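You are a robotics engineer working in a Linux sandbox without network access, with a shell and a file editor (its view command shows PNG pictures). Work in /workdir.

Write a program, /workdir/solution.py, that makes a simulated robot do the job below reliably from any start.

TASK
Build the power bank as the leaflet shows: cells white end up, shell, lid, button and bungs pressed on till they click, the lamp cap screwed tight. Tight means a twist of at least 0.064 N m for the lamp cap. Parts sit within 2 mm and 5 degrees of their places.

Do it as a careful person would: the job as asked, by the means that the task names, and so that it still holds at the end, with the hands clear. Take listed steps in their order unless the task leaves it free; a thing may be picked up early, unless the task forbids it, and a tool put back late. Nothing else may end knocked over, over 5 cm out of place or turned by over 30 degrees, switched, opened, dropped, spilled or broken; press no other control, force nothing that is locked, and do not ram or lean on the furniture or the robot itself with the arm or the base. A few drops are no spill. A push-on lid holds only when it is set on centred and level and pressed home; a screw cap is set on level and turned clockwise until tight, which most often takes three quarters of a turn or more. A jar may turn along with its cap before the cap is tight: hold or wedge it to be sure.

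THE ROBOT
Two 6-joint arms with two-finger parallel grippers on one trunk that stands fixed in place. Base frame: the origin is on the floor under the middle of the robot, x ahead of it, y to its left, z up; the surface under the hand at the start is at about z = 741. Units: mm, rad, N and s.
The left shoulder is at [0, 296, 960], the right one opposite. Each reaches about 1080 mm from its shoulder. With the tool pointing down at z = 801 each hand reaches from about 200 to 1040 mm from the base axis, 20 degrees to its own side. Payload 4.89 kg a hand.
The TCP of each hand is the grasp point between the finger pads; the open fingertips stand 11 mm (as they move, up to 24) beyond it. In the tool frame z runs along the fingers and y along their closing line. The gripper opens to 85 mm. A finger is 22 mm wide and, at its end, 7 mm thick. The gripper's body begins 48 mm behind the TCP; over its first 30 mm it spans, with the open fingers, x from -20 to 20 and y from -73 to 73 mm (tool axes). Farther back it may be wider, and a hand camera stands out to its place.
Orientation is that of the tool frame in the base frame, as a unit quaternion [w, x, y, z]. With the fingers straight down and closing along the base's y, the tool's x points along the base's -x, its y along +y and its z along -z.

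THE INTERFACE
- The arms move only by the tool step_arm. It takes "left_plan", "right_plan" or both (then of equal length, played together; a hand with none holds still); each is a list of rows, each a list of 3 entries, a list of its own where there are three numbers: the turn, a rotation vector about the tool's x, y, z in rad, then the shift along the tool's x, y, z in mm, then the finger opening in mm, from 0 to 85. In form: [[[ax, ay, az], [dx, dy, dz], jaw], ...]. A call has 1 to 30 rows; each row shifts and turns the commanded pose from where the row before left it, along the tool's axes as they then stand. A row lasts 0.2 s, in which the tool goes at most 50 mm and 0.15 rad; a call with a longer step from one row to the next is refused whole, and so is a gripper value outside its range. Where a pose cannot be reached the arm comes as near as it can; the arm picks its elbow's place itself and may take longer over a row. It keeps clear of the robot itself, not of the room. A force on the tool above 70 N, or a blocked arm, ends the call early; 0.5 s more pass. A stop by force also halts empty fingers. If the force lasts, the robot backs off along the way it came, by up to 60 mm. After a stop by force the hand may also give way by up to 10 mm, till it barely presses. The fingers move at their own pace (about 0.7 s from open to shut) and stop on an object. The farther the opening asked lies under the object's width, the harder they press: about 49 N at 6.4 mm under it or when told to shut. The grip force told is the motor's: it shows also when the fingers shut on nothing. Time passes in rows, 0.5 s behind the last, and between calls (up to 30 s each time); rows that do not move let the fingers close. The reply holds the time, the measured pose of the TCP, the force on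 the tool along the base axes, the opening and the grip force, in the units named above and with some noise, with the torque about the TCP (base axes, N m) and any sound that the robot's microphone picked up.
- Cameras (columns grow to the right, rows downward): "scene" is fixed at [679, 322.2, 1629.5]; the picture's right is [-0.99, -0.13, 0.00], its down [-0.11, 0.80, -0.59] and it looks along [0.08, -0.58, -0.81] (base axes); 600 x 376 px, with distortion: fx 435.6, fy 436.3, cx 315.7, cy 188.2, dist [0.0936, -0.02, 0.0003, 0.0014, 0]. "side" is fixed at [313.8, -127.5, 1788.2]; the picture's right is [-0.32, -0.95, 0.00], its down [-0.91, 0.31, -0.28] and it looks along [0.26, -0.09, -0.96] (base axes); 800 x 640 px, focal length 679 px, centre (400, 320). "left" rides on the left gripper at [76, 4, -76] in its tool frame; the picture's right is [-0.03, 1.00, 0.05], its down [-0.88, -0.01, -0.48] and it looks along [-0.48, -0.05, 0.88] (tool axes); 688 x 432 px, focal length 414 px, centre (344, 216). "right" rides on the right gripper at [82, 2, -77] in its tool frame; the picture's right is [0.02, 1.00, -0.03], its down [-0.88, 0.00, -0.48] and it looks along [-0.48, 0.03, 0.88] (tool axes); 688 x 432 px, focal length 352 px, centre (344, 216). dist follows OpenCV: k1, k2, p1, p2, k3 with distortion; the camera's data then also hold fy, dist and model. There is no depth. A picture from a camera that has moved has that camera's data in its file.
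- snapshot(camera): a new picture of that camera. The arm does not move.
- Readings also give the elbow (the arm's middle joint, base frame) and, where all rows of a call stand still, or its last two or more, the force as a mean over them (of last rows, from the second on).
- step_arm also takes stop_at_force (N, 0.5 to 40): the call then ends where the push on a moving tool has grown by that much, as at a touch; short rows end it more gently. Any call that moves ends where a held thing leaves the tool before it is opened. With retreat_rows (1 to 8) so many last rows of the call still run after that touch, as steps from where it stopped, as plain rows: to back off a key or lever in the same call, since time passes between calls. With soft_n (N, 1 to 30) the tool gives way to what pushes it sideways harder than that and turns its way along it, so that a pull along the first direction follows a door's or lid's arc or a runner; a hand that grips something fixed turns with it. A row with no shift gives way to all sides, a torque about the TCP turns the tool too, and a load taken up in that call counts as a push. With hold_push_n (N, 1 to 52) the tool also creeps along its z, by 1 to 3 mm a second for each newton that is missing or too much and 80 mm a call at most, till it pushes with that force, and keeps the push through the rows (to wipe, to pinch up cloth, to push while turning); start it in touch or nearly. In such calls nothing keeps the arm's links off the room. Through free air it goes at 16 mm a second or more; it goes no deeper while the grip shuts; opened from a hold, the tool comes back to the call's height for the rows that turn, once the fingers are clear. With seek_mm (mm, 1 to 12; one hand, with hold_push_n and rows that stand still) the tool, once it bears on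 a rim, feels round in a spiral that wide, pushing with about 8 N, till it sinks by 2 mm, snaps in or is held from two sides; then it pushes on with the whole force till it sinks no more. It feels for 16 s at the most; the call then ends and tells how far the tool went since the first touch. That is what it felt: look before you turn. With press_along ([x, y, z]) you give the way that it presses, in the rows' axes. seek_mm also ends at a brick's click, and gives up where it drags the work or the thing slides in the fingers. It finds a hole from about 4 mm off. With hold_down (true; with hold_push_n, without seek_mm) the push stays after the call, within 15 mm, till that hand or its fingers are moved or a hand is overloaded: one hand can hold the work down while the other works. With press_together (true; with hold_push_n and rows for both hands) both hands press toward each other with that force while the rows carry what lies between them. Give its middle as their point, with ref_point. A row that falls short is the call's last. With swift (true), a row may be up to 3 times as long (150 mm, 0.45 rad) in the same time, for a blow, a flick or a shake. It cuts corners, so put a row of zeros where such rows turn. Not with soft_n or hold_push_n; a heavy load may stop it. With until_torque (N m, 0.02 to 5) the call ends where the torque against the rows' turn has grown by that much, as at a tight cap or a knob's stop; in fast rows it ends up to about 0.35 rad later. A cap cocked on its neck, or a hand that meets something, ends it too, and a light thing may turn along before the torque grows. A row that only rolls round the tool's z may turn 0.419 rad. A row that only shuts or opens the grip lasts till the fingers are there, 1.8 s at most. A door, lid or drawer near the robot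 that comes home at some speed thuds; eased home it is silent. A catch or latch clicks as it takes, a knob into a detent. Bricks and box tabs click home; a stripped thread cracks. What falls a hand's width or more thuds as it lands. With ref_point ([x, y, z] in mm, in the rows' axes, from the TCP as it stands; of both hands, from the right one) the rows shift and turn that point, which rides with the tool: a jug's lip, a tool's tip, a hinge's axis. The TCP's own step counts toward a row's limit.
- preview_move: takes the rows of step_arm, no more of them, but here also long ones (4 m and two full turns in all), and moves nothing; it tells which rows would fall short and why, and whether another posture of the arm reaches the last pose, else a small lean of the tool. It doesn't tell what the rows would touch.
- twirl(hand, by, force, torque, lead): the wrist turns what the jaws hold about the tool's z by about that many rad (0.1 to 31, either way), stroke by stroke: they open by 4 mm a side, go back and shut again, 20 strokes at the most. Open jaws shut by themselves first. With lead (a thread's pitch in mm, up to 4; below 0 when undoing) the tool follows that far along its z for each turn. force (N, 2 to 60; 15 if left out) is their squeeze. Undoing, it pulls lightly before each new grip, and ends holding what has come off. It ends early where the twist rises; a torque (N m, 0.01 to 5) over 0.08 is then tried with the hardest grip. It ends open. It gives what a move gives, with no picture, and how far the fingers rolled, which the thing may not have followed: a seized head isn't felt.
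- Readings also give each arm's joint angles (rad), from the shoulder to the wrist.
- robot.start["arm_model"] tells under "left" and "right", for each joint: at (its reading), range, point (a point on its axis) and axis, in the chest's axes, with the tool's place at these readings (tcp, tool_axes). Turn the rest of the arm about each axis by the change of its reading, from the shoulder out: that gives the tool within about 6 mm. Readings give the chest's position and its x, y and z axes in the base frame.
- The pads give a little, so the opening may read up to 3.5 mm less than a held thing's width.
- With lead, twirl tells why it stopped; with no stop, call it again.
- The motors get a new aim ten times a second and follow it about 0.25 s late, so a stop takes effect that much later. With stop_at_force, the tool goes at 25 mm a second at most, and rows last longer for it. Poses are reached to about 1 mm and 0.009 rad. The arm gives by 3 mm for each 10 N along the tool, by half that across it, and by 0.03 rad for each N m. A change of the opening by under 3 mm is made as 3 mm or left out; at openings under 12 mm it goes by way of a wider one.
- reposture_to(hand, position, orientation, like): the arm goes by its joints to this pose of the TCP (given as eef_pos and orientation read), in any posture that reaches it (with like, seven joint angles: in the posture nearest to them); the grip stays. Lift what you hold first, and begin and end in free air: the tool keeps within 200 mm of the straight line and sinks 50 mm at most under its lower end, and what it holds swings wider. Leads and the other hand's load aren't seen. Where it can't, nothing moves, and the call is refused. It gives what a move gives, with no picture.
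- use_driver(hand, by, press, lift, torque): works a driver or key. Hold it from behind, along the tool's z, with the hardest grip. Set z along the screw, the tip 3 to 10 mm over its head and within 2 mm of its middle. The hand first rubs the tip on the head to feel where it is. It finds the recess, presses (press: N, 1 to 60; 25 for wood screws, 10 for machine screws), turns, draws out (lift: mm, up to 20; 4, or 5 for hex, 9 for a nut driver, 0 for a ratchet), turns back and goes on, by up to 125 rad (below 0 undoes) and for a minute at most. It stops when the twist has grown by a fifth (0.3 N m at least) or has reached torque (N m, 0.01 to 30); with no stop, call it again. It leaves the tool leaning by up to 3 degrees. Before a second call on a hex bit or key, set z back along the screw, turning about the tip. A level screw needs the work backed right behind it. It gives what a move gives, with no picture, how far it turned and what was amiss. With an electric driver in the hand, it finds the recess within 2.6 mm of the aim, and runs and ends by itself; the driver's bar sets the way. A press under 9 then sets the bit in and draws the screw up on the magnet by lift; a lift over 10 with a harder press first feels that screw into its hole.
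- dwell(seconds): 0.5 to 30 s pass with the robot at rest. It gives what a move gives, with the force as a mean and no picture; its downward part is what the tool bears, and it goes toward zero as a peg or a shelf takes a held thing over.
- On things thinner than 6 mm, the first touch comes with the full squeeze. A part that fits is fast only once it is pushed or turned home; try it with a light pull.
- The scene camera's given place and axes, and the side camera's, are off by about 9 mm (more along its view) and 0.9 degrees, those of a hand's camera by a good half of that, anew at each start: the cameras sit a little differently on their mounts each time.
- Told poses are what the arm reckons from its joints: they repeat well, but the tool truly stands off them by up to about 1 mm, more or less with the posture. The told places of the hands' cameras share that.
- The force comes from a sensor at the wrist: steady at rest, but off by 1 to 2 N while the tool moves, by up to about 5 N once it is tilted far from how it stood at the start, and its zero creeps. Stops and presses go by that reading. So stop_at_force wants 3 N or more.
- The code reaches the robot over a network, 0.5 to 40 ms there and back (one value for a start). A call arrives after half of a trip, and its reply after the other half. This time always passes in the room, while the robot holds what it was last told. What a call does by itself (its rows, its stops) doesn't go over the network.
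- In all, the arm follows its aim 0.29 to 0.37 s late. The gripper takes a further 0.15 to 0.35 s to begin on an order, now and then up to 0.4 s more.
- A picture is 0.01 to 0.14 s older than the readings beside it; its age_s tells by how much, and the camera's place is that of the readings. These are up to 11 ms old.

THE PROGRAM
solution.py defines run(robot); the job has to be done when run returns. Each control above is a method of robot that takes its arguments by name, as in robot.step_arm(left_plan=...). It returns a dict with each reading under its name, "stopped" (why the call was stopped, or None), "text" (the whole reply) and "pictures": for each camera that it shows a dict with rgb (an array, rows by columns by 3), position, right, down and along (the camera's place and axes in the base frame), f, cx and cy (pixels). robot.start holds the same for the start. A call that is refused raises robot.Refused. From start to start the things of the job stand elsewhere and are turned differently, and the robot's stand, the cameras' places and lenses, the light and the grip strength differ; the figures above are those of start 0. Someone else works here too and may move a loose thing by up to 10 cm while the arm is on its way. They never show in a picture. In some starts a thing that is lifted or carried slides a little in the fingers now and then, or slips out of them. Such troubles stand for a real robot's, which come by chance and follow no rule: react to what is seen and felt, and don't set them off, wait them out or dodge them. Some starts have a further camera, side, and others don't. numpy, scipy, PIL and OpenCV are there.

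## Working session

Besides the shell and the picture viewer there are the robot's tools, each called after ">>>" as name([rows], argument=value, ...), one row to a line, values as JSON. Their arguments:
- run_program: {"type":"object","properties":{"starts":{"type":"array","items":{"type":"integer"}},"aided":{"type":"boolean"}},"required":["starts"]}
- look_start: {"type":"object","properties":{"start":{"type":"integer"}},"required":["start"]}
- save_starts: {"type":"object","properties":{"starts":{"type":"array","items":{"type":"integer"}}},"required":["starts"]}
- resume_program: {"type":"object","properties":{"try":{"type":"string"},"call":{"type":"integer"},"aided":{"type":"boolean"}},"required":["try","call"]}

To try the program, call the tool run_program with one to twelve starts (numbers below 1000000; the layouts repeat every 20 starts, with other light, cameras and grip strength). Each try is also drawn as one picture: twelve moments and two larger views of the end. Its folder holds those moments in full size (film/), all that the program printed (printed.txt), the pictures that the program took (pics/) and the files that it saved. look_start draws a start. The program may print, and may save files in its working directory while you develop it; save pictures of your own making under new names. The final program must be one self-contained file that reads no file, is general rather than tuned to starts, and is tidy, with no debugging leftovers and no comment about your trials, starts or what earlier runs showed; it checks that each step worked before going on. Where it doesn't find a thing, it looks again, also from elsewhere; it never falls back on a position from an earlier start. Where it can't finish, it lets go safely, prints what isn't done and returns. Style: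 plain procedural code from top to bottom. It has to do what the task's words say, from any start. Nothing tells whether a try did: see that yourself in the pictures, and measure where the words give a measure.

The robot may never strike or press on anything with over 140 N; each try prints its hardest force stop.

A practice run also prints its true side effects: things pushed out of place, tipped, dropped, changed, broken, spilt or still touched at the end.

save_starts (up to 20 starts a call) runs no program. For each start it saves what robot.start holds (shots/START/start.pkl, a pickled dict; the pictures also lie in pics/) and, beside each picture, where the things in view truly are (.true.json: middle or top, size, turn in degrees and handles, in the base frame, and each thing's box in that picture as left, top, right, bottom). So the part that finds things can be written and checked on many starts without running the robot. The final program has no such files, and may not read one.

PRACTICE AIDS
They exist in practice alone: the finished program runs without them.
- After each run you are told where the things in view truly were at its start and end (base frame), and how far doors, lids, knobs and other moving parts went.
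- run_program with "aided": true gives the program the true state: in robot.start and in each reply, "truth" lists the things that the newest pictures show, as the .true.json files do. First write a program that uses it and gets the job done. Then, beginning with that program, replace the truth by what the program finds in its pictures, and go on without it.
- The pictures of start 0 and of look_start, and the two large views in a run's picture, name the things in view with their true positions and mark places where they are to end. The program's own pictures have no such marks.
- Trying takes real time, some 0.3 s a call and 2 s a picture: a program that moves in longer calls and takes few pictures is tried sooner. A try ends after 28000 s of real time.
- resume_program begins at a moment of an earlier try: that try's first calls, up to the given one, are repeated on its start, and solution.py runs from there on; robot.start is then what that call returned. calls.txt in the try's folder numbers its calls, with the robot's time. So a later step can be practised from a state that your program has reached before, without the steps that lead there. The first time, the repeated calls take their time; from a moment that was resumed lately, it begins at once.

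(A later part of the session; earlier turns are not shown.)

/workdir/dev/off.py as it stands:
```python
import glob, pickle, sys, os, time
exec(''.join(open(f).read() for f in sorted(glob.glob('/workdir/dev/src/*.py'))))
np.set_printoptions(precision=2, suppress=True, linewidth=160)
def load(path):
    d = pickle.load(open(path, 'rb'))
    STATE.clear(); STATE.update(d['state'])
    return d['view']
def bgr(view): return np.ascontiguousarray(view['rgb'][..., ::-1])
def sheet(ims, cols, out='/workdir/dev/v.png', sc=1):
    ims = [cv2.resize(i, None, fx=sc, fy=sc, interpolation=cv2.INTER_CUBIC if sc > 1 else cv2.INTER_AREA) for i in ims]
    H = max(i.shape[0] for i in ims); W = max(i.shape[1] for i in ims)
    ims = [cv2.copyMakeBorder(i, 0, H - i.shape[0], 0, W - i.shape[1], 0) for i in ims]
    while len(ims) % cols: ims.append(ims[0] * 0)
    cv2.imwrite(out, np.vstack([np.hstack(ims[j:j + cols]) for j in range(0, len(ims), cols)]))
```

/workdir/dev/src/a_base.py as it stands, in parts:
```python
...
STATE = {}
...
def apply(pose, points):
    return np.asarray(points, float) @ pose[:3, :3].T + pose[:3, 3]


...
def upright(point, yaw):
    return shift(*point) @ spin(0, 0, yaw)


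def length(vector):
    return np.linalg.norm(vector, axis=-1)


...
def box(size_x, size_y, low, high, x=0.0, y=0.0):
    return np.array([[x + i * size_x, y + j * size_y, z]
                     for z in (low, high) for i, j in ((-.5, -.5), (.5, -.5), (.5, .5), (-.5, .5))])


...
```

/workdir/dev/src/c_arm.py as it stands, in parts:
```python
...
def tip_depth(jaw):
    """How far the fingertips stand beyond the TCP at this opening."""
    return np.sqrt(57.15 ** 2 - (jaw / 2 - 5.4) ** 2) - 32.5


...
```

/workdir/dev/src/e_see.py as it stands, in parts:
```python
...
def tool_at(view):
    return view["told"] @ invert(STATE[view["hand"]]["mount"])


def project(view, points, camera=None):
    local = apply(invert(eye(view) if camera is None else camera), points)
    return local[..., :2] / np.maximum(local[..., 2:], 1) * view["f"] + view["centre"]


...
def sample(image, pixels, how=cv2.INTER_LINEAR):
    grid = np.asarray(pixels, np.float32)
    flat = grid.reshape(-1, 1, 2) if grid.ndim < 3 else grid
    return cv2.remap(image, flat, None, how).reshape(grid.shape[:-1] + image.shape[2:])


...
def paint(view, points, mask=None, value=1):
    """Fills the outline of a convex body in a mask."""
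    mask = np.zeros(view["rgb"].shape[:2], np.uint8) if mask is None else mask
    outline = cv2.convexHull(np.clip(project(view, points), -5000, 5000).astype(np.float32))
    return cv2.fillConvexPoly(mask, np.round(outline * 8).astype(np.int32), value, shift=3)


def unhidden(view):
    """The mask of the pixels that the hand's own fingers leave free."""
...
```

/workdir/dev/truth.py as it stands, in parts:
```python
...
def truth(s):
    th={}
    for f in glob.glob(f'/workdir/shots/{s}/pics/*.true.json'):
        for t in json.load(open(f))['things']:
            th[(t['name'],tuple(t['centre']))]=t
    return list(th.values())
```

>>> run_program(starts=[32,33,34,35,36,37,38,39], aided=true)

```text
start 32: the program ran to its end; ended at 102 s after 61 calls; force stops 0; side effects: none; picture: runs/011_start32/film.png
truly, at the start (base frame, mm): purple cell middle [535.0, 304.0, 768.0], turned -86.0 degrees; purple cell middle [667.0, 212.0, 772.0], turned -154.0 degrees; purple cell middle [615.0, 195.0, 772.0], turned 65.0 degrees; purple cell middle [651.0, 178.0, 772.0], turned -90.0 degrees; purple cell middle [599.0, 160.0, 772.0], turned -54.0 degrees; purple cell middle [635.0, 143.0, 772.0], turned -135.0 degrees; purple cell middle [633.0, -82.0, 768.0], turned -30.0 degrees; purple cell middle [788.0, 77.0, 768.0], turned 114.0 degrees; fibre divider middle [765.0, 165.0, 770.0], turned -66.0 degrees; charging board middle [782.0, 127.0, 775.0], turned -66.0 degrees; cell spacer middle [831.0, -25.0, 755.0], turned -77.0 degrees; contact plate middle [612.0, 13.0, 742.0], turned -12.0 degrees; case shell middle [863.0, -176.0, 763.0], turned 90.0 degrees; case lid middle [482.0, -150.0, 745.0], turned 66.0 degrees; lamp cap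 middle [759.0, -109.0, 744.0], turned -175.0 degrees; button cap middle [752.0, -226.0, 742.0], turned 70.0 degrees
truly, at the end (base frame, mm): purple cell middle [535.0, 304.0, 768.0], turned -86.0 degrees; purple cell middle [667.0, 212.0, 772.0], turned -154.0 degrees; purple cell middle [615.0, 195.0, 772.0], turned 65.0 degrees; purple cell middle [651.0, 178.0, 772.0], turned -90.0 degrees; purple cell middle [599.0, 160.0, 772.0], turned -54.0 degrees; purple cell middle [635.0, 143.0, 772.0], turned -135.0 degrees; purple cell middle [633.0, -82.0, 768.0], turned -30.0 degrees; purple cell middle [788.0, 77.0, 768.0], turned 114.0 degrees; fibre divider middle [765.0, 165.0, 770.0], turned -66.0 degrees; charging board middle [782.0, 127.0, 775.0], turned -66.0 degrees; cell spacer middle [831.0, -25.0, 755.0], turned -77.0 degrees; contact plate middle [612.0, 13.0, 742.0], turned -12.0 degrees; case shell middle [863.0, -176.0, 763.0], turned 90.0 degrees; case lid middle [482.0, -150.0, 745.0], turned 66.0 degrees; lamp cap middle [759.0, -109.0, 744.0], turned -175.0 degrees; button cap middle [752.0, -226.0, 742.0], turned 70.0 degrees
right camera calibrated: scale 0.951, holder at [708.9 -11.6 748.7]
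left camera calibrated: scale 0.952, holder at [708.9 -11.5 748.6]

start 33: the program ran to its end; ended at 102 s after 61 calls; force stops 0; side effects: none; picture: runs/011_start33/film.png
truly, at the start (base frame, mm): purple cell middle [563.0, 159.0, 784.0], turned -113.0 degrees; purple cell middle [694.0, 278.0, 788.0], turned 154.0 degrees; purple cell middle [666.0, 222.0, 788.0], turned -88.0 degrees; purple cell middle [709.0, 237.0, 788.0], turned 28.0 degrees; purple cell middle [681.0, 181.0, 788.0], turned 132.0 degrees; purple cell middle [724.0, 197.0, 788.0], turned -99.0 degrees; purple cell middle [696.0, 141.0, 788.0], turned -103.0 degrees; purple cell middle [858.0, 111.0, 784.0], turned 76.0 degrees; fibre divider middle [800.0, 222.0, 787.0], turned -71.0 degrees; charging board middle [816.0, 178.0, 793.0], turned -71.0 degrees; cell spacer middle [872.0, 368.0, 758.0], turned -177.0 degrees; contact plate middle [909.0, -5.0, 765.0], turned -53.0 degrees; case shell middle [1078.0, -283.0, 779.0], turned -144.0 degrees; case lid middle [901.0, -337.0, 758.0], turned -101.0 degrees; lamp cap middle [930.0, -155.0, 757.0], turned 45.0 degrees; button cap middle [740.0, -88.0, 754.0], turned -153.0 degrees
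truly, at the end (base frame, mm): purple cell middle [563.0, 159.0, 784.0], turned -113.0 degrees; purple cell middle [694.0, 278.0, 788.0], turned 154.0 degrees; purple cell middle [666.0, 222.0, 788.0], turned -88.0 degrees; purple cell middle [709.0, 237.0, 788.0], turned 28.0 degrees; purple cell middle [681.0, 181.0, 788.0], turned 132.0 degrees; purple cell middle [724.0, 197.0, 788.0], turned -99.0 degrees; purple cell middle [696.0, 141.0, 788.0], turned -103.0 degrees; purple cell middle [858.0, 111.0, 784.0], turned 76.0 degrees; fibre divider middle [800.0, 222.0, 787.0], turned -71.0 degrees; charging board middle [816.0, 178.0, 793.0], turned -71.0 degrees; cell spacer middle [872.0, 368.0, 758.0], turned -177.0 degrees; contact plate middle [909.0, -5.0, 765.0], turned -53.0 degrees; case shell middle [1078.0, -283.0, 779.0], turned -144.0 degrees; case lid middle [901.0, -337.0, 758.0], turned -101.0 degrees; lamp cap middle [930.0, -155.0, 757.0], turned 45.0 degrees; button cap middle [740.0, -88.0, 754.0], turned -153.0 degrees
right camera calibrated: scale 1.078, holder at [779.5  -3.5 762. ]
left camera calibrated: scale 1.078, holder at [778.9  -3.2 762.1]

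start 34: the program ran to its end; ended at 102 s after 61 calls; force stops 0; side effects: none; picture: runs/011_start34/film.png
truly, at the start (base frame, mm): purple cell middle [506.0, -43.0, 781.0], turned -19.0 degrees; purple cell middle [696.0, 41.0, 785.0], turned 97.0 degrees; purple cell middle [649.0, 8.0, 785.0], turned -153.0 degrees; purple cell middle [690.0, 2.0, 785.0], turned 63.0 degrees; purple cell middle [643.0, -31.0, 785.0], turned 108.0 degrees; purple cell middle [684.0, -37.0, 785.0], turned 41.0 degrees; purple cell middle [638.0, -70.0, 785.0], turned -119.0 degrees; purple cell middle [576.0, -282.0, 781.0], turned 89.0 degrees; fibre divider middle [815.0, -174.0, 784.0], turned -121.0 degrees; charging board middle [793.0, -211.0, 789.0], turned -121.0 degrees; cell spacer middle [832.0, -1.0, 757.0], turned -94.0 degrees; contact plate middle [788.0, -328.0, 764.0], turned -81.0 degrees; case shell middle [779.0, -570.0, 776.0], turned -12.0 degrees; case lid middle [642.0, -537.0, 758.0], turned -96.0 degrees; lamp cap middle [526.0, -420.0, 757.0], turned -85.0 degrees; button cap middle [561.0, -446.0, 754.0], turned 93.0 degrees
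truly, at the end (base frame, mm): purple cell middle [506.0, -43.0, 781.0], turned -19.0 degrees; purple cell middle [696.0, 41.0, 785.0], turned 97.0 degrees; purple cell middle [649.0, 8.0, 785.0], turned -153.0 degrees; purple cell middle [690.0, 2.0, 785.0], turned 63.0 degrees; purple cell middle [643.0, -31.0, 785.0], turned 108.0 degrees; purple cell middle [684.0, -37.0, 785.0], turned 41.0 degrees; purple cell middle [638.0, -70.0, 785.0], turned -119.0 degrees; purple cell middle [576.0, -282.0, 781.0], turned 89.0 degrees; fibre divider middle [815.0, -174.0, 784.0], turned -121.0 degrees; charging board middle [793.0, -211.0, 789.0], turned -121.0 degrees; cell spacer middle [832.0, -1.0, 757.0], turned -94.0 degrees; contact plate middle [788.0, -328.0, 764.0], turned -81.0 degrees; case shell middle [779.0, -570.0, 776.0], turned -12.0 degrees; case lid middle [642.0, -537.0, 758.0], turned -96.0 degrees; lamp cap middle [526.0, -420.0, 757.0], turned -85.0 degrees; button cap middle [561.0, -446.0, 754.0], turned 93.0 degrees
right camera calibrated: scale 0.986, holder at [ 666.7 -276.6  761.8]
left camera calibrated: scale 0.985, holder at [ 666.  -276.   762.5]

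start 35: the program ran to its end; ended at 103 s after 61 calls; force stops 0; side effects: none; picture: runs/011_start35/film.png
truly, at the start (base frame, mm): purple cell middle [541.0, 181.0, 777.0], turned 104.0 degrees; purple cell middle [656.0, 197.0, 777.0], turned -166.0 degrees; purple cell middle [614.0, 102.0, 781.0], turned 154.0 degrees; purple cell middle [657.0, 101.0, 781.0], turned -54.0 degrees; purple cell middle [613.0, 61.0, 781.0], turned 93.0 degrees; purple cell middle [656.0, 60.0, 781.0], turned 63.0 degrees; purple cell middle [619.0, -90.0, 777.0], turned -7.0 degrees; purple cell middle [869.0, -66.0, 777.0], turned 164.0 degrees; fibre divider middle [838.0, 179.0, 780.0], turned -75.0 degrees; charging board middle [849.0, 135.0, 785.0], turned -75.0 degrees; cell spacer middle [752.0, 275.0, 752.0], turned 37.0 degrees; contact plate middle [904.0, -15.0, 759.0], turned -57.0 degrees; case shell middle [967.0, -274.0, 785.0], turned -35.0 degrees; case lid middle [797.0, -184.0, 753.0], turned 57.0 degrees; lamp cap middle [824.0, -287.0, 752.0], turned 67.0 degrees; button cap middle [939.0, -119.0, 749.0], turned -163.0 degrees
truly, at the end (base frame, mm): purple cell middle [541.0, 181.0, 777.0], turned 104.0 degrees; purple cell middle [656.0, 197.0, 777.0], turned -166.0 degrees; purple cell middle [614.0, 102.0, 781.0], turned 154.0 degrees; purple cell middle [657.0, 101.0, 781.0], turned -54.0 degrees; purple cell middle [613.0, 61.0, 781.0], turned 93.0 degrees; purple cell middle [656.0, 60.0, 781.0], turned 63.0 degrees; purple cell middle [619.0, -90.0, 777.0], turned -7.0 degrees; purple cell middle [869.0, -66.0, 777.0], turned 164.0 degrees; fibre divider middle [838.0, 179.0, 780.0], turned -75.0 degrees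; charging board middle [849.0, 135.0, 785.0], turned -75.0 degrees; cell spacer middle [752.0, 275.0, 752.0], turned 37.0 degrees; contact plate middle [904.0, -15.0, 759.0], turned -57.0 degrees; case shell middle [967.0, -274.0, 785.0], turned -35.0 degrees; case lid middle [797.0, -184.0, 753.0], turned 57.0 degrees; lamp cap middle [824.0, -287.0, 752.0], turned 67.0 degrees; button cap middle [939.0, -119.0, 749.0], turned -163.0 degrees
right camera calibrated: scale 1.025, holder at [759.4 -19.5 756.8]
left camera calibrated: scale 1.025, holder at [759.9 -19.4 756.9]

start 36: the program ran to its end; ended at 105 s after 61 calls; force stops 0; side effects: none; picture: runs/011_start36/film.png
truly, at the start (base frame, mm): purple cell middle [585.0, 81.0, 768.0], turned 88.0 degrees; purple cell middle [669.0, 216.0, 772.0], turned -74.0 degrees; purple cell middle [634.0, 170.0, 772.0], turned -2.0 degrees; purple cell middle [675.0, 177.0, 772.0], turned 59.0 degrees; purple cell middle [640.0, 131.0, 772.0], turned 46.0 degrees; purple cell middle [682.0, 138.0, 772.0], turned -15.0 degrees; purple cell middle [647.0, 92.0, 772.0], turned 138.0 degrees; purple cell middle [913.0, -144.0, 768.0], turned -81.0 degrees; fibre divider middle [857.0, 87.0, 771.0], turned -74.0 degrees; charging board middle [868.0, 46.0, 776.0], turned -74.0 degrees; cell spacer middle [848.0, -54.0, 755.0], turned 106.0 degrees; contact plate middle [836.0, 179.0, 741.0], turned -101.0 degrees; case shell middle [989.0, -366.0, 763.0], turned 158.0 degrees; case lid middle [828.0, -261.0, 745.0], turned -78.0 degrees; lamp cap middle [650.0, -180.0, 744.0], turned 119.0 degrees; button cap middle [923.0, -278.0, 741.0], turned 89.0 degrees
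truly, at the end (base frame, mm): purple cell middle [585.0, 81.0, 768.0], turned 88.0 degrees; purple cell middle [669.0, 216.0, 772.0], turned -74.0 degrees; purple cell middle [634.0, 170.0, 772.0], turned -2.0 degrees; purple cell middle [675.0, 177.0, 772.0], turned 59.0 degrees; purple cell middle [640.0, 131.0, 772.0], turned 46.0 degrees; purple cell middle [682.0, 138.0, 772.0], turned -15.0 degrees; purple cell middle [647.0, 92.0, 772.0], turned 138.0 degrees; purple cell middle [913.0, -144.0, 768.0], turned -81.0 degrees; fibre divider middle [857.0, 87.0, 771.0], turned -74.0 degrees; charging board middle [868.0, 46.0, 776.0], turned -74.0 degrees; cell spacer middle [848.0, -54.0, 755.0], turned 106.0 degrees; contact plate middle [836.0, 179.0, 741.0], turned -101.0 degrees; case shell middle [989.0, -366.0, 763.0], turned 158.0 degrees; case lid middle [828.0, -261.0, 745.0], turned -78.0 degrees; lamp cap middle [650.0, -180.0, 744.0], turned 119.0 degrees; button cap middle [923.0, -278.0, 741.0], turned 89.0 degrees
right camera calibrated: scale 0.989, holder at [765.9 -64.4 748.3]
left camera calibrated: scale 0.991, holder at [766.  -64.3 747.8]

start 37: the program ran to its end; ended at 103 s after 61 calls; force stops 0; side effects: none; picture: runs/011_start37/film.png
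truly, at the start (base frame, mm): purple cell middle [513.0, 94.0, 769.0], turned -7.0 degrees; purple cell middle [736.0, -2.0, 769.0], turned 97.0 degrees; purple cell middle [569.0, 60.0, 769.0], turned 109.0 degrees; purple cell middle [665.0, -16.0, 773.0], turned -121.0 degrees; purple cell middle [615.0, -36.0, 773.0], turned 65.0 degrees; purple cell middle [651.0, -51.0, 773.0], turned 82.0 degrees; purple cell middle [457.0, -217.0, 769.0], turned -94.0 degrees; purple cell middle [489.0, -258.0, 769.0], turned 70.0 degrees; fibre divider middle [775.0, -146.0, 771.0], turned -82.0 degrees; charging board middle [780.0, -187.0, 776.0], turned -82.0 degrees; cell spacer middle [744.0, -298.0, 757.0], turned 89.0 degrees; contact plate middle [842.0, -24.0, 743.0], turned -12.0 degrees; case shell middle [829.0, -594.0, 764.0], turned -55.0 degrees; case lid middle [694.0, -494.0, 747.0], turned -83.0 degrees; lamp cap middle [498.0, -344.0, 746.0], turned -63.0 degrees; button cap middle [558.0, -347.0, 743.0], turned -117.0 degrees
truly, at the end (base frame, mm): purple cell middle [513.0, 94.0, 769.0], turned -7.0 degrees; purple cell middle [736.0, -2.0, 769.0], turned 97.0 degrees; purple cell middle [569.0, 60.0, 769.0], turned 109.0 degrees; purple cell middle [665.0, -16.0, 773.0], turned -121.0 degrees; purple cell middle [615.0, -36.0, 773.0], turned 65.0 degrees; purple cell middle [651.0, -51.0, 773.0], turned 82.0 degrees; purple cell middle [457.0, -217.0, 769.0], turned -94.0 degrees; purple cell middle [489.0, -258.0, 769.0], turned 70.0 degrees; fibre divider middle [775.0, -146.0, 771.0], turned -82.0 degrees; charging board middle [780.0, -187.0, 776.0], turned -82.0 degrees; cell spacer middle [744.0, -298.0, 757.0], turned 89.0 degrees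; contact plate middle [842.0, -24.0, 743.0], turned -12.0 degrees; case shell middle [829.0, -594.0, 764.0], turned -55.0 degrees; case lid middle [694.0, -494.0, 747.0], turned -83.0 degrees; lamp cap middle [498.0, -344.0, 746.0], turned -63.0 degrees; button cap middle [558.0, -347.0, 743.0], turned -117.0 degrees
right camera calibrated: scale 0.930, holder at [ 637.5 -256.8  749.8]
left camera calibrated: scale 0.931, holder at [ 637.9 -256.8  750. ]

start 38: the program ran to its end; ended at 105 s after 61 calls; force stops 0; side effects: none; picture: runs/011_start38/film.png
truly, at the start (base frame, mm): purple cell middle [530.0, -33.0, 781.0], turned 159.0 degrees; purple cell middle [770.0, 16.0, 785.0], turned 106.0 degrees; purple cell middle [723.0, -20.0, 785.0], turned 151.0 degrees; purple cell middle [765.0, -24.0, 785.0], turned -73.0 degrees; purple cell middle [718.0, -60.0, 785.0], turned 73.0 degrees; purple cell middle [761.0, -65.0, 785.0], turned -126.0 degrees; purple cell middle [714.0, -101.0, 785.0], turned -93.0 degrees; purple cell middle [653.0, -107.0, 781.0], turned -78.0 degrees; fibre divider middle [840.0, -95.0, 784.0], turned -99.0 degrees; charging board middle [833.0, -140.0, 789.0], turned -99.0 degrees; cell spacer middle [825.0, -295.0, 767.0], turned 85.0 degrees; contact plate middle [854.0, -20.0, 753.0], turned -34.0 degrees; case shell middle [790.0, -625.0, 776.0], turned 70.0 degrees; case lid middle [797.0, -454.0, 757.0], turned -103.0 degrees; lamp cap middle [901.0, -527.0, 756.0], turned -81.0 degrees; button cap middle [468.0, -359.0, 753.0], turned -71.0 degrees
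truly, at the end (base frame, mm): purple cell middle [530.0, -33.0, 781.0], turned 159.0 degrees; purple cell middle [770.0, 16.0, 785.0], turned 106.0 degrees; purple cell middle [723.0, -20.0, 785.0], turned 151.0 degrees; purple cell middle [765.0, -24.0, 785.0], turned -73.0 degrees; purple cell middle [718.0, -60.0, 785.0], turned 73.0 degrees; purple cell middle [761.0, -65.0, 785.0], turned -126.0 degrees; purple cell middle [714.0, -101.0, 785.0], turned -93.0 degrees; purple cell middle [653.0, -107.0, 781.0], turned -78.0 degrees; fibre divider middle [840.0, -95.0, 784.0], turned -99.0 degrees; charging board middle [833.0, -140.0, 789.0], turned -99.0 degrees; cell spacer middle [825.0, -295.0, 767.0], turned 85.0 degrees; contact plate middle [854.0, -20.0, 753.0], turned -34.0 degrees; case shell middle [790.0, -625.0, 776.0], turned 70.0 degrees; case lid middle [797.0, -454.0, 757.0], turned -103.0 degrees; lamp cap middle [901.0, -527.0, 756.0], turned -81.0 degrees; button cap middle [468.0, -359.0, 753.0], turned -71.0 degrees
right camera calibrated: scale 1.025, holder at [ 729.4 -269.5  760.8]
left camera calibrated: scale 1.014, holder at [ 728.1 -267.7  760.1]

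start 39: the program ran to its end; ended at 105 s after 61 calls; force stops 0; side effects: none; picture: runs/011_start39/film.png
truly, at the start (base frame, mm): purple cell middle [725.0, 8.0, 774.0], turned -38.0 degrees; purple cell middle [613.0, -54.0, 779.0], turned -51.0 degrees; purple cell middle [579.0, -103.0, 779.0], turned 52.0 degrees; purple cell middle [622.0, -95.0, 779.0], turned -143.0 degrees; purple cell middle [587.0, -144.0, 779.0], turned 141.0 degrees; purple cell middle [630.0, -136.0, 779.0], turned -133.0 degrees; purple cell middle [533.0, -336.0, 774.0], turned 170.0 degrees; purple cell middle [651.0, -495.0, 774.0], turned 72.0 degrees; fibre divider middle [776.0, -142.0, 777.0], turned -62.0 degrees; charging board middle [798.0, -182.0, 783.0], turned -62.0 degrees; cell spacer middle [933.0, -113.0, 749.0], turned -47.0 degrees; contact plate middle [815.0, -399.0, 755.0], turned 76.0 degrees; case shell middle [815.0, -704.0, 769.0], turned 46.0 degrees; case lid middle [460.0, -411.0, 749.0], turned -138.0 degrees; lamp cap middle [626.0, -288.0, 748.0], turned 83.0 degrees; button cap middle [687.0, -533.0, 746.0], turned -58.0 degrees
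truly, at the end (base frame, mm): purple cell middle [725.0, 8.0, 774.0], turned -38.0 degrees; purple cell middle [613.0, -54.0, 779.0], turned -51.0 degrees; purple cell middle [579.0, -103.0, 779.0], turned 52.0 degrees; purple cell middle [622.0, -95.0, 779.0], turned -143.0 degrees; purple cell middle [587.0, -144.0, 779.0], turned 141.0 degrees; purple cell middle [630.0, -136.0, 779.0], turned -133.0 degrees; purple cell middle [533.0, -336.0, 774.0], turned 170.0 degrees; purple cell middle [651.0, -495.0, 774.0], turned 72.0 degrees; fibre divider middle [776.0, -142.0, 777.0], turned -62.0 degrees; charging board middle [798.0, -182.0, 783.0], turned -62.0 degrees; cell spacer middle [933.0, -113.0, 749.0], turned -47.0 degrees; contact plate middle [815.0, -399.0, 755.0], turned 76.0 degrees; case shell middle [815.0, -704.0, 769.0], turned 46.0 degrees; case lid middle [460.0, -411.0, 749.0], turned -138.0 degrees; lamp cap middle [626.0, -288.0, 748.0], turned 83.0 degrees; button cap middle [687.0, -533.0, 746.0], turned -58.0 degrees
right camera calibrated: scale 1.047, holder at [ 688.6 -330.7  752.2]
left camera calibrated: scale 1.040, holder at [ 687.8 -331.   754.1]
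```

```bash
cd /workdir/dev
cat >> off.py <<'EOF'
TRUTH = pickle.load(open('/workdir/dev/truth.pkl', 'rb'))
def folder(s): return glob.glob(f'/workdir/runs/0[01][901]_start{s}')[-1]
def views(s, tag=None):
    out = []
    for f in sorted(glob.glob(folder(s) + '/v*.pkl')):
        d = pickle.load(open(f, 'rb'))
        t = d['state'].get('tag') or 'calib'
        if tag is None or t == tag:
            out.append((t, d['view'], d['state']))
    return out
def use(state): STATE.clear(); STATE.update(state)
EOF
python3 - <<'EOF'
exec(open('off.py').read())
ims=[]
for s in range(20,40):
    t,v,st=views(s,'survey')[3]
    im=bgr(v); cv2.putText(im,f"{s} f{v['f']:.0f}",(4,24),0,0.9,(0,255,255),2); ims.append(im)
sheet(ims,4,sc=0.58)
EOF
```

```text
(no output)
```

View /workdir/dev/v.png

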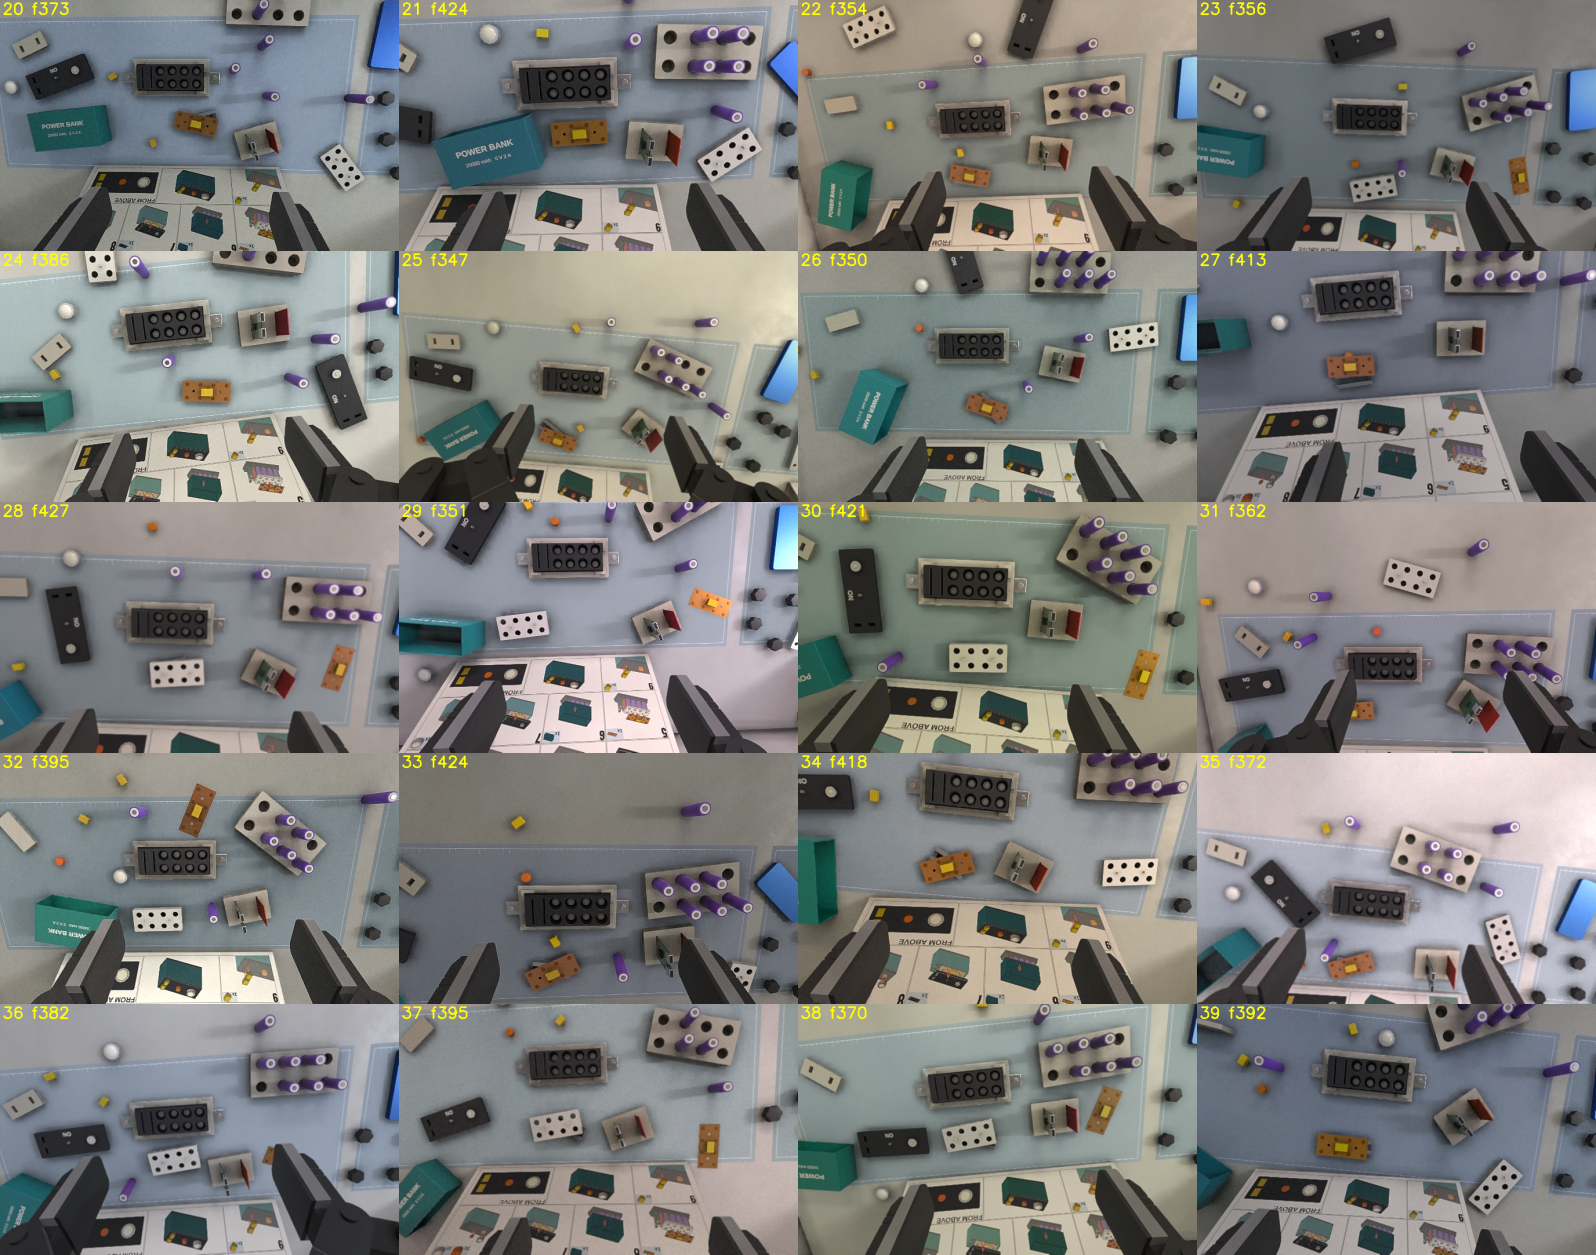

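```bash
cd /workdir/dev; python3 - <<'EOF'
exec(open('off.py').read())
ims=[]
for s,tag in ((25,'case lid'),(29,'charging board'),(35,'cell spacer'),(30,'contact plate')):
    t,v,st=views(s,tag)[0]; use(st)
    im=bgr(v); m=unhidden(v)
    cs,_=cv2.findContours(m,cv2.RETR_LIST,cv2.CHAIN_APPROX_NONE); cv2.drawContours(im,cs,-1,(0,0,255),1)
    ims.append(im)
sheet(ims,2)
for s in range(20,40):
    t,v,st=views(s,'survey')[0]; use(st)
    m=STATE['right']['mount']; e=STATE['right']['error']
    print(s, m[:3,3].round(), m[:3,2].round(2), e[:3,3].round(1), 'table',TRUTH[s-20][0]['foot_top_z'], round(STATE['right']['holder'][2,3],1), round(STATE['scale'],3))
EOF
```

```text
20 [ 81.   5. -80.] [-0.4  -0.05  0.92] [ 4.7 -2.9  1.1] table [741.0, 802.0] 752.5 0.926
21 [ 82.   2. -76.] [-0.45  0.01  0.89] [-1.8 -1.6 -0.5] table [746.0, 816.0] 758.6 1.082
22 [ 82.   3. -76.] [-0.44 -0.07  0.9 ] [-2.3  2.4 -6.4] table [740.0, 803.0] 752.4 0.978
23 [ 78.  -3. -79.] [-0.39  0.03  0.92] [2.5 0.4 1.5] table [737.0, 799.0] 749.3 0.961
24 [ 79.   0. -81.] [-0.41 -0.01  0.91] [-0.5  0.3 -9. ] table [732.0, 798.0] 744.8 1.021
25 [ 80.  -5. -81.] [-0.45  0.01  0.89] [  0.4   1.4 -10.5] table [731.0, 792.0] 743.3 0.932
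26 [ 83.  -3. -80.] [-0.36 -0.03  0.93] [ 4.4  2.6 -0.5] table [745.0, 807.0] 756.7 0.962
27 [ 81.  -3. -75.] [-0.46 -0.04  0.89] [-6.5 -4.7 -0.4] table [739.0, 800.0] 750.6 0.925
28 [ 81.  -3. -75.] [-0.4   0.03  0.91] [ 1.1 -2.9  2.5] table [739.0, 800.0] 750.0 0.939
29 [ 79.  -1. -79.] [-0.39  0.04  0.92] [3.7 3.2 8.1] table [746.0, 811.0] 758.6 0.997
30 [ 76.   6. -78.] [-0.38  0.01  0.92] [-0.8  3.2 -3.5] table [739.0, 806.0] 752.4 1.02
31 [ 79.  -6. -81.] [-0.4  -0.07  0.91] [-4.8  2.6 -5.4] table [748.0, 816.0] 761.2 1.046
32 [ 79.  -5. -77.] [-0.5  -0.01  0.86] [ 1.8 -2.5  1. ] table [737.0, 799.0] 748.7 0.951
33 [ 76.  -5. -78.] [-0.44  0.07  0.9 ] [ 0.4 -6.6 -0.3] table [749.0, 819.0] 762.0 1.078
34 [ 81.  -2. -81.] [-0.48  0.05  0.88] [-0.7 -1.8  9.6] table [749.0, 813.0] 761.8 0.986
35 [ 80.   0. -81.] [-0.37  0.03  0.93] [-2.5 -0.6  0. ] table [744.0, 810.0] 756.8 1.025
36 [ 74.   5. -75.] [-0.5  -0.01  0.86] [2.1 2.8 0.4] table [736.0, 800.0] 748.3 0.989
37 [ 82.  -7. -79.] [-0.37 -0.05  0.93] [ 6.2 -4.7  5.1] table [739.0, 799.0] 749.8 0.93
38 [ 79.  -2. -76.] [-0.48 -0.03  0.88] [ 1.8 -2.5  4.1] table [748.0, 814.0] 760.8 1.025
39 [ 80.   2. -78.] [-0.35  0.02  0.94] [-0.4 -2.  13.7] table [740.0, 808.0] 752.2 1.047
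```

View /workdir/dev/v.png

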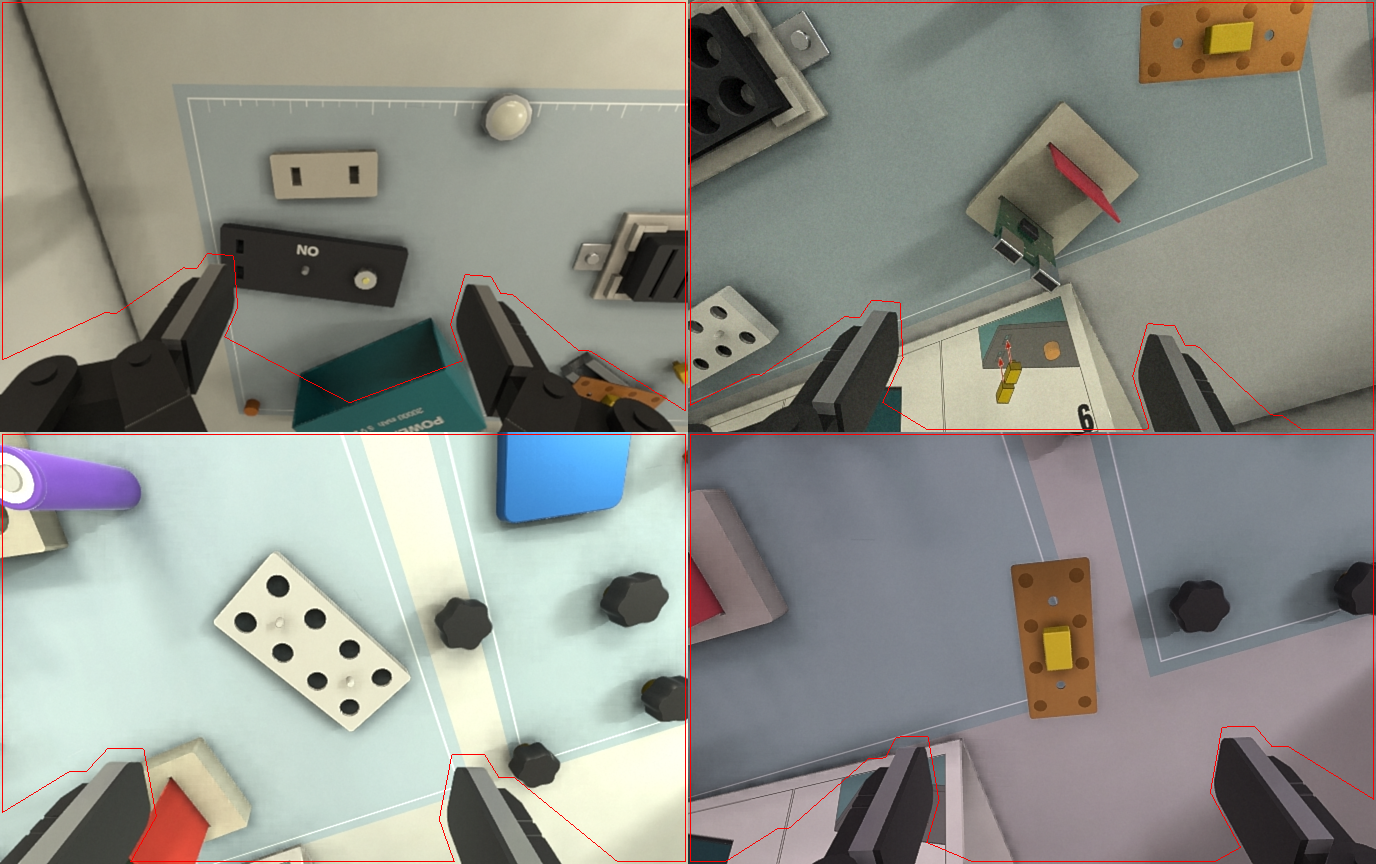

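```bash
cd /workdir/dev; cat > c1.py <<'EOF'
exec(open('off.py').read())
def tpose(t):
    c=t['centre']; return upright([c[0],c[1],t['foot_top_z'][0]],np.radians(t['yaw']))
def fingers(v):
    tip, half = tip_depth(v["jaw"]), v["jaw"]/2
    m=None
    for side in (-1,1):
        m=paint(v,apply(tool_at(v),box(18,4,tip-34,tip-4,0,side*(half+3.5))),m)
    px=v['rgb'][m>0].astype(float)
    return px.mean(0)
def hsv(c):
    h,s,v=cv2.cvtColor(np.float32([[c]])/255,cv2.COLOR_RGB2HSV)[0,0]; return h,s,v*255
rows={}
for s in range(20,40):
    out=[]
    for tag,v,st in views(s):
        if tag in('calib','survey'): continue
        use(st); sc=STATE['scale']
        g=fingers(v); g=g/g.mean()
        ts=[t for t in TRUTH[s-20] if t['name']==tag]
        tool=tool_at(v)[:3,3]
        t=min(ts,key=lambda t:length(np.array(t['centre'][:2])-tool[:2]))
        P=tpose(t); h=t['foot_top_z'][1]-t['foot_top_z'][0]
        pts={'purple cell':[[0,0,z] for z in (20,25,30)],'fibre divider':[[0,y,z] for y in(-10,0,10) for z in (35,45)],
         'charging board':[[0,y,z] for y in(-15,-5,5,15) for z in (25,35,50)],'cell spacer':[[x,0,10] for x in(-40,-10,0,10,40)],
         'contact plate':[[x,y,2] for x in(-25,25) for y in(-13,13)],'case shell':None,'case lid':[[x,y,9.5] for x in(-20,30) for y in (-10,10)],
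         'lamp cap':[[0,0,10],[3,0,10],[0,3,10]],'button cap':[[0,0,8]]}[tag]
        W=np.array([t['centre']])+[[0,0,0],[10,10,0],[-10,-10,0],[25,0,0],[0,25,0]] if pts is None else apply(P,np.array(pts)*sc)
        px=project(v,W)
        if not sample(unhidden(v),px,cv2.INTER_NEAREST).all(): continue
        c=np.median(sample(v['rgb'].astype(np.float32),px),0)
        rows.setdefault(tag,[]).append((hsv(c/g),hsv(c),np.median(v['rgb']),s,v['hand']))
        if tag=='contact plate':
            c=sample(v['rgb'].astype(np.float32),project(v,apply(P,np.array([[0,0,10.]])*sc)))[0]
            rows.setdefault('handle',[]).append((hsv(c/g),hsv(c),np.median(v['rgb']),s,v['hand']))
            c=np.median(sample(v['rgb'].astype(np.float32),project(v,apply(STATE['bench'],[[0,-60,0],[0,50,0],[-100,50,0],[100,50,0],[0,120,0],[-200,100,0],[-200,0,0]]))),0)
for k,r in rows.items():
    print(k); 
    print('  H ',' '.join('%4.0f'%a[0][0] for a in r)); print('  S ',' '.join('%4.2f'%a[0][1] for a in r)); print('  V/',' '.join('%4.2f'%(a[0][2]/a[2]) for a in r))
    if k in('cell spacer',): print('  S0',' '.join('%4.2f'%a[1][1] for a in r))
EOF
python3 c1.py
```

```text
purple cell
  H   266  266  264  269  269  267  268  260  261  262  261  266  269  265  265  268  269  260  263  264  263  261  264  267  270  272  270  263  262  268  272  267  269  264  266  264  263
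  S  0.50 0.21 0.54 0.46 0.50 0.52 0.50 0.50 0.51 0.46 0.48 0.59 0.52 0.53 0.52 0.49 0.50 0.59 0.53 0.58 0.59 0.58 0.52 0.59 0.54 0.52 0.53 0.50 0.56 0.52 0.51 0.46 0.49 0.46 0.47 0.61 0.56
  V/ 0.94 0.64 0.95 0.90 1.00 1.05 0.99 0.92 1.07 0.92 1.10 1.00 1.06 0.98 1.01 0.89 0.90 1.25 0.96 0.94 0.96 1.27 1.16 1.31 1.24 0.77 0.82 0.82 0.99 1.00 0.98 0.66 0.73 0.70 0.77 1.01 1.25
contact plate
  H    31   33   27   29   29   28   23   24   24   28   33   29   26   25   30   24   25   33   33   36
  S  0.68 0.70 0.53 0.63 0.60 0.61 0.60 0.56 0.52 0.68 0.63 0.56 0.59 0.57 0.67 0.53 0.56 0.64 0.55 0.77
  V/ 1.04 1.29 1.16 1.04 0.97 1.08 1.19 1.38 0.96 1.08 1.03 1.37 1.06 1.24 1.14 1.12 0.83 0.82 0.92 1.21
handle
  H    50   52   48   49   48   48   44   43   44   48   52   48   47   46   49   45   46   52   53   54
  S  0.83 0.89 0.70 0.81 0.79 0.79 0.75 0.74 0.69 0.87 0.79 0.72 0.80 0.73 0.86 0.70 0.72 0.80 0.68 0.98
  V/ 1.41 1.61 1.51 1.36 1.30 1.35 1.63 1.81 1.43 1.48 1.44 1.74 1.47 1.64 1.49 1.41 1.17 1.14 1.27 1.52
case shell
  H   181  194  172  184  176  189  185  177  179  180  171  174  189
  S  0.60 0.44 0.60 0.58 0.56 0.38 0.59 0.23 0.31 0.64 0.62 0.61 0.35
  V/ 0.74 1.10 0.78 0.92 0.68 0.80 0.97 0.16 0.21 0.78 1.05 0.87 0.23
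case lid
  H   298  264  223  258  257  266  229  264  245  276  269  221  269  281  219  323  234  219
  S  0.05 0.04 0.05 0.01 0.04 0.04 0.06 0.03 0.01 0.05 0.04 0.05 0.04 0.05 0.04 0.06 0.04 0.03
  V/ 0.28 0.32 0.35 0.35 0.32 0.30 0.38 0.40 0.31 0.31 0.33 0.36 0.32 0.31 0.38 0.33 0.34 0.30
lamp cap
  H    41   42   59   49   34   57   36   55   63  181   33   40   52   45   39   48   49   74   59
  S  0.11 0.11 0.05 0.12 0.08 0.06 0.08 0.09 0.07 0.57 0.07 0.07 0.08 0.10 0.07 0.10 0.09 0.05 0.08
  V/ 1.44 1.47 1.50 1.64 1.26 1.13 1.59 1.91 1.32 0.84 1.39 1.92 2.02 1.41 1.35 1.48 1.19 1.80 1.56
button cap
  H    27   32   21   31   13   21   28   32   25   31   13   18   26   25   27   28   30   29   30
  S  0.79 0.97 0.68 0.95 0.59 0.75 0.87 0.89 0.85 0.91 0.72 0.78 0.87 0.93 0.73 0.81 0.90 0.71 0.88
  V/ 1.11 1.20 1.21 1.52 1.06 1.58 1.68 1.09 1.30 1.32 1.59 1.57 1.71 1.42 1.32 1.60 1.13 1.02 1.18
fibre divider
  H     3    9    2  355    3  358  354  353    3   14    3    8    5   19  358  353   13
  S  0.67 0.64 0.62 0.61 0.59 0.60 0.68 0.58 0.62 0.68 0.57 0.74 0.67 0.76 0.55 0.58 0.71
  V/ 0.90 1.16 1.12 1.02 0.58 0.70 1.14 1.27 0.74 1.21 1.39 0.55 1.06 0.46 0.42 1.18 1.16
charging board
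  H    45   88  103  125   92  130  156  119   88  167   82   97   98  154  196  151   92  137
  S  0.16 0.13 0.12 0.03 0.06 0.21 0.32 0.18 0.15 0.07 0.04 0.14 0.20 0.08 0.09 0.04 0.12 0.42
  V/ 0.57 0.54 0.64 0.80 0.64 0.36 0.62 0.57 0.67 0.76 0.82 0.74 0.55 0.48 0.71 0.68 0.54 0.41
cell spacer
  H    33   51   52   34   23   37   45   49   54  348   42   47   34   42   55   34   58
  S  0.07 0.04 0.03 0.04 0.05 0.05 0.06 0.03 0.05 0.01 0.04 0.05 0.07 0.05 0.05 0.01 0.03
  V/ 1.31 1.33 1.47 1.22 1.12 1.58 1.45 1.54 1.20 1.80 1.47 1.40 1.09 1.56 1.37 1.38 1.43
  S0 0.05 0.22 0.07 0.09 0.04 0.11 0.08 0.20 0.12 0.09 0.09 0.14 0.12 0.01 0.13 0.12 0.11
```

```bash
cd /workdir/dev; python3 - <<'EOF'
exec(open('off.py').read())
ims=[]
for s,tag,r in ((22,'purple cell',60),(24,'charging board',70),(33,'charging board',70),(36,'fibre divider',70),(22,'lamp cap',40),(31,'lamp cap',40),(22,'button cap',30),(34,'case lid',115),(24,'case shell',150),(32,'case shell',150),(36,'cell spacer',90),(37,'contact plate',90)):
    for t,v,st in views(s,tag)[:1]:
        use(st)
        tool=tool_at(v)[:3,3]
        t=min([t for t in TRUTH[s-20] if t['name']==tag],key=lambda t:length(np.array(t['centre'][:2])-tool[:2]))
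        x,y=project(v,np.array(t['centre']))
        M=np.array([[1,0,-(x-r)],[0,1,-(y-r)]])*(170/r)
        ims.append(cv2.warpAffine(bgr(v),M,(340,340),flags=cv2.INTER_CUBIC))
sheet(ims,4)
EOF
```

```text
(no output)
```

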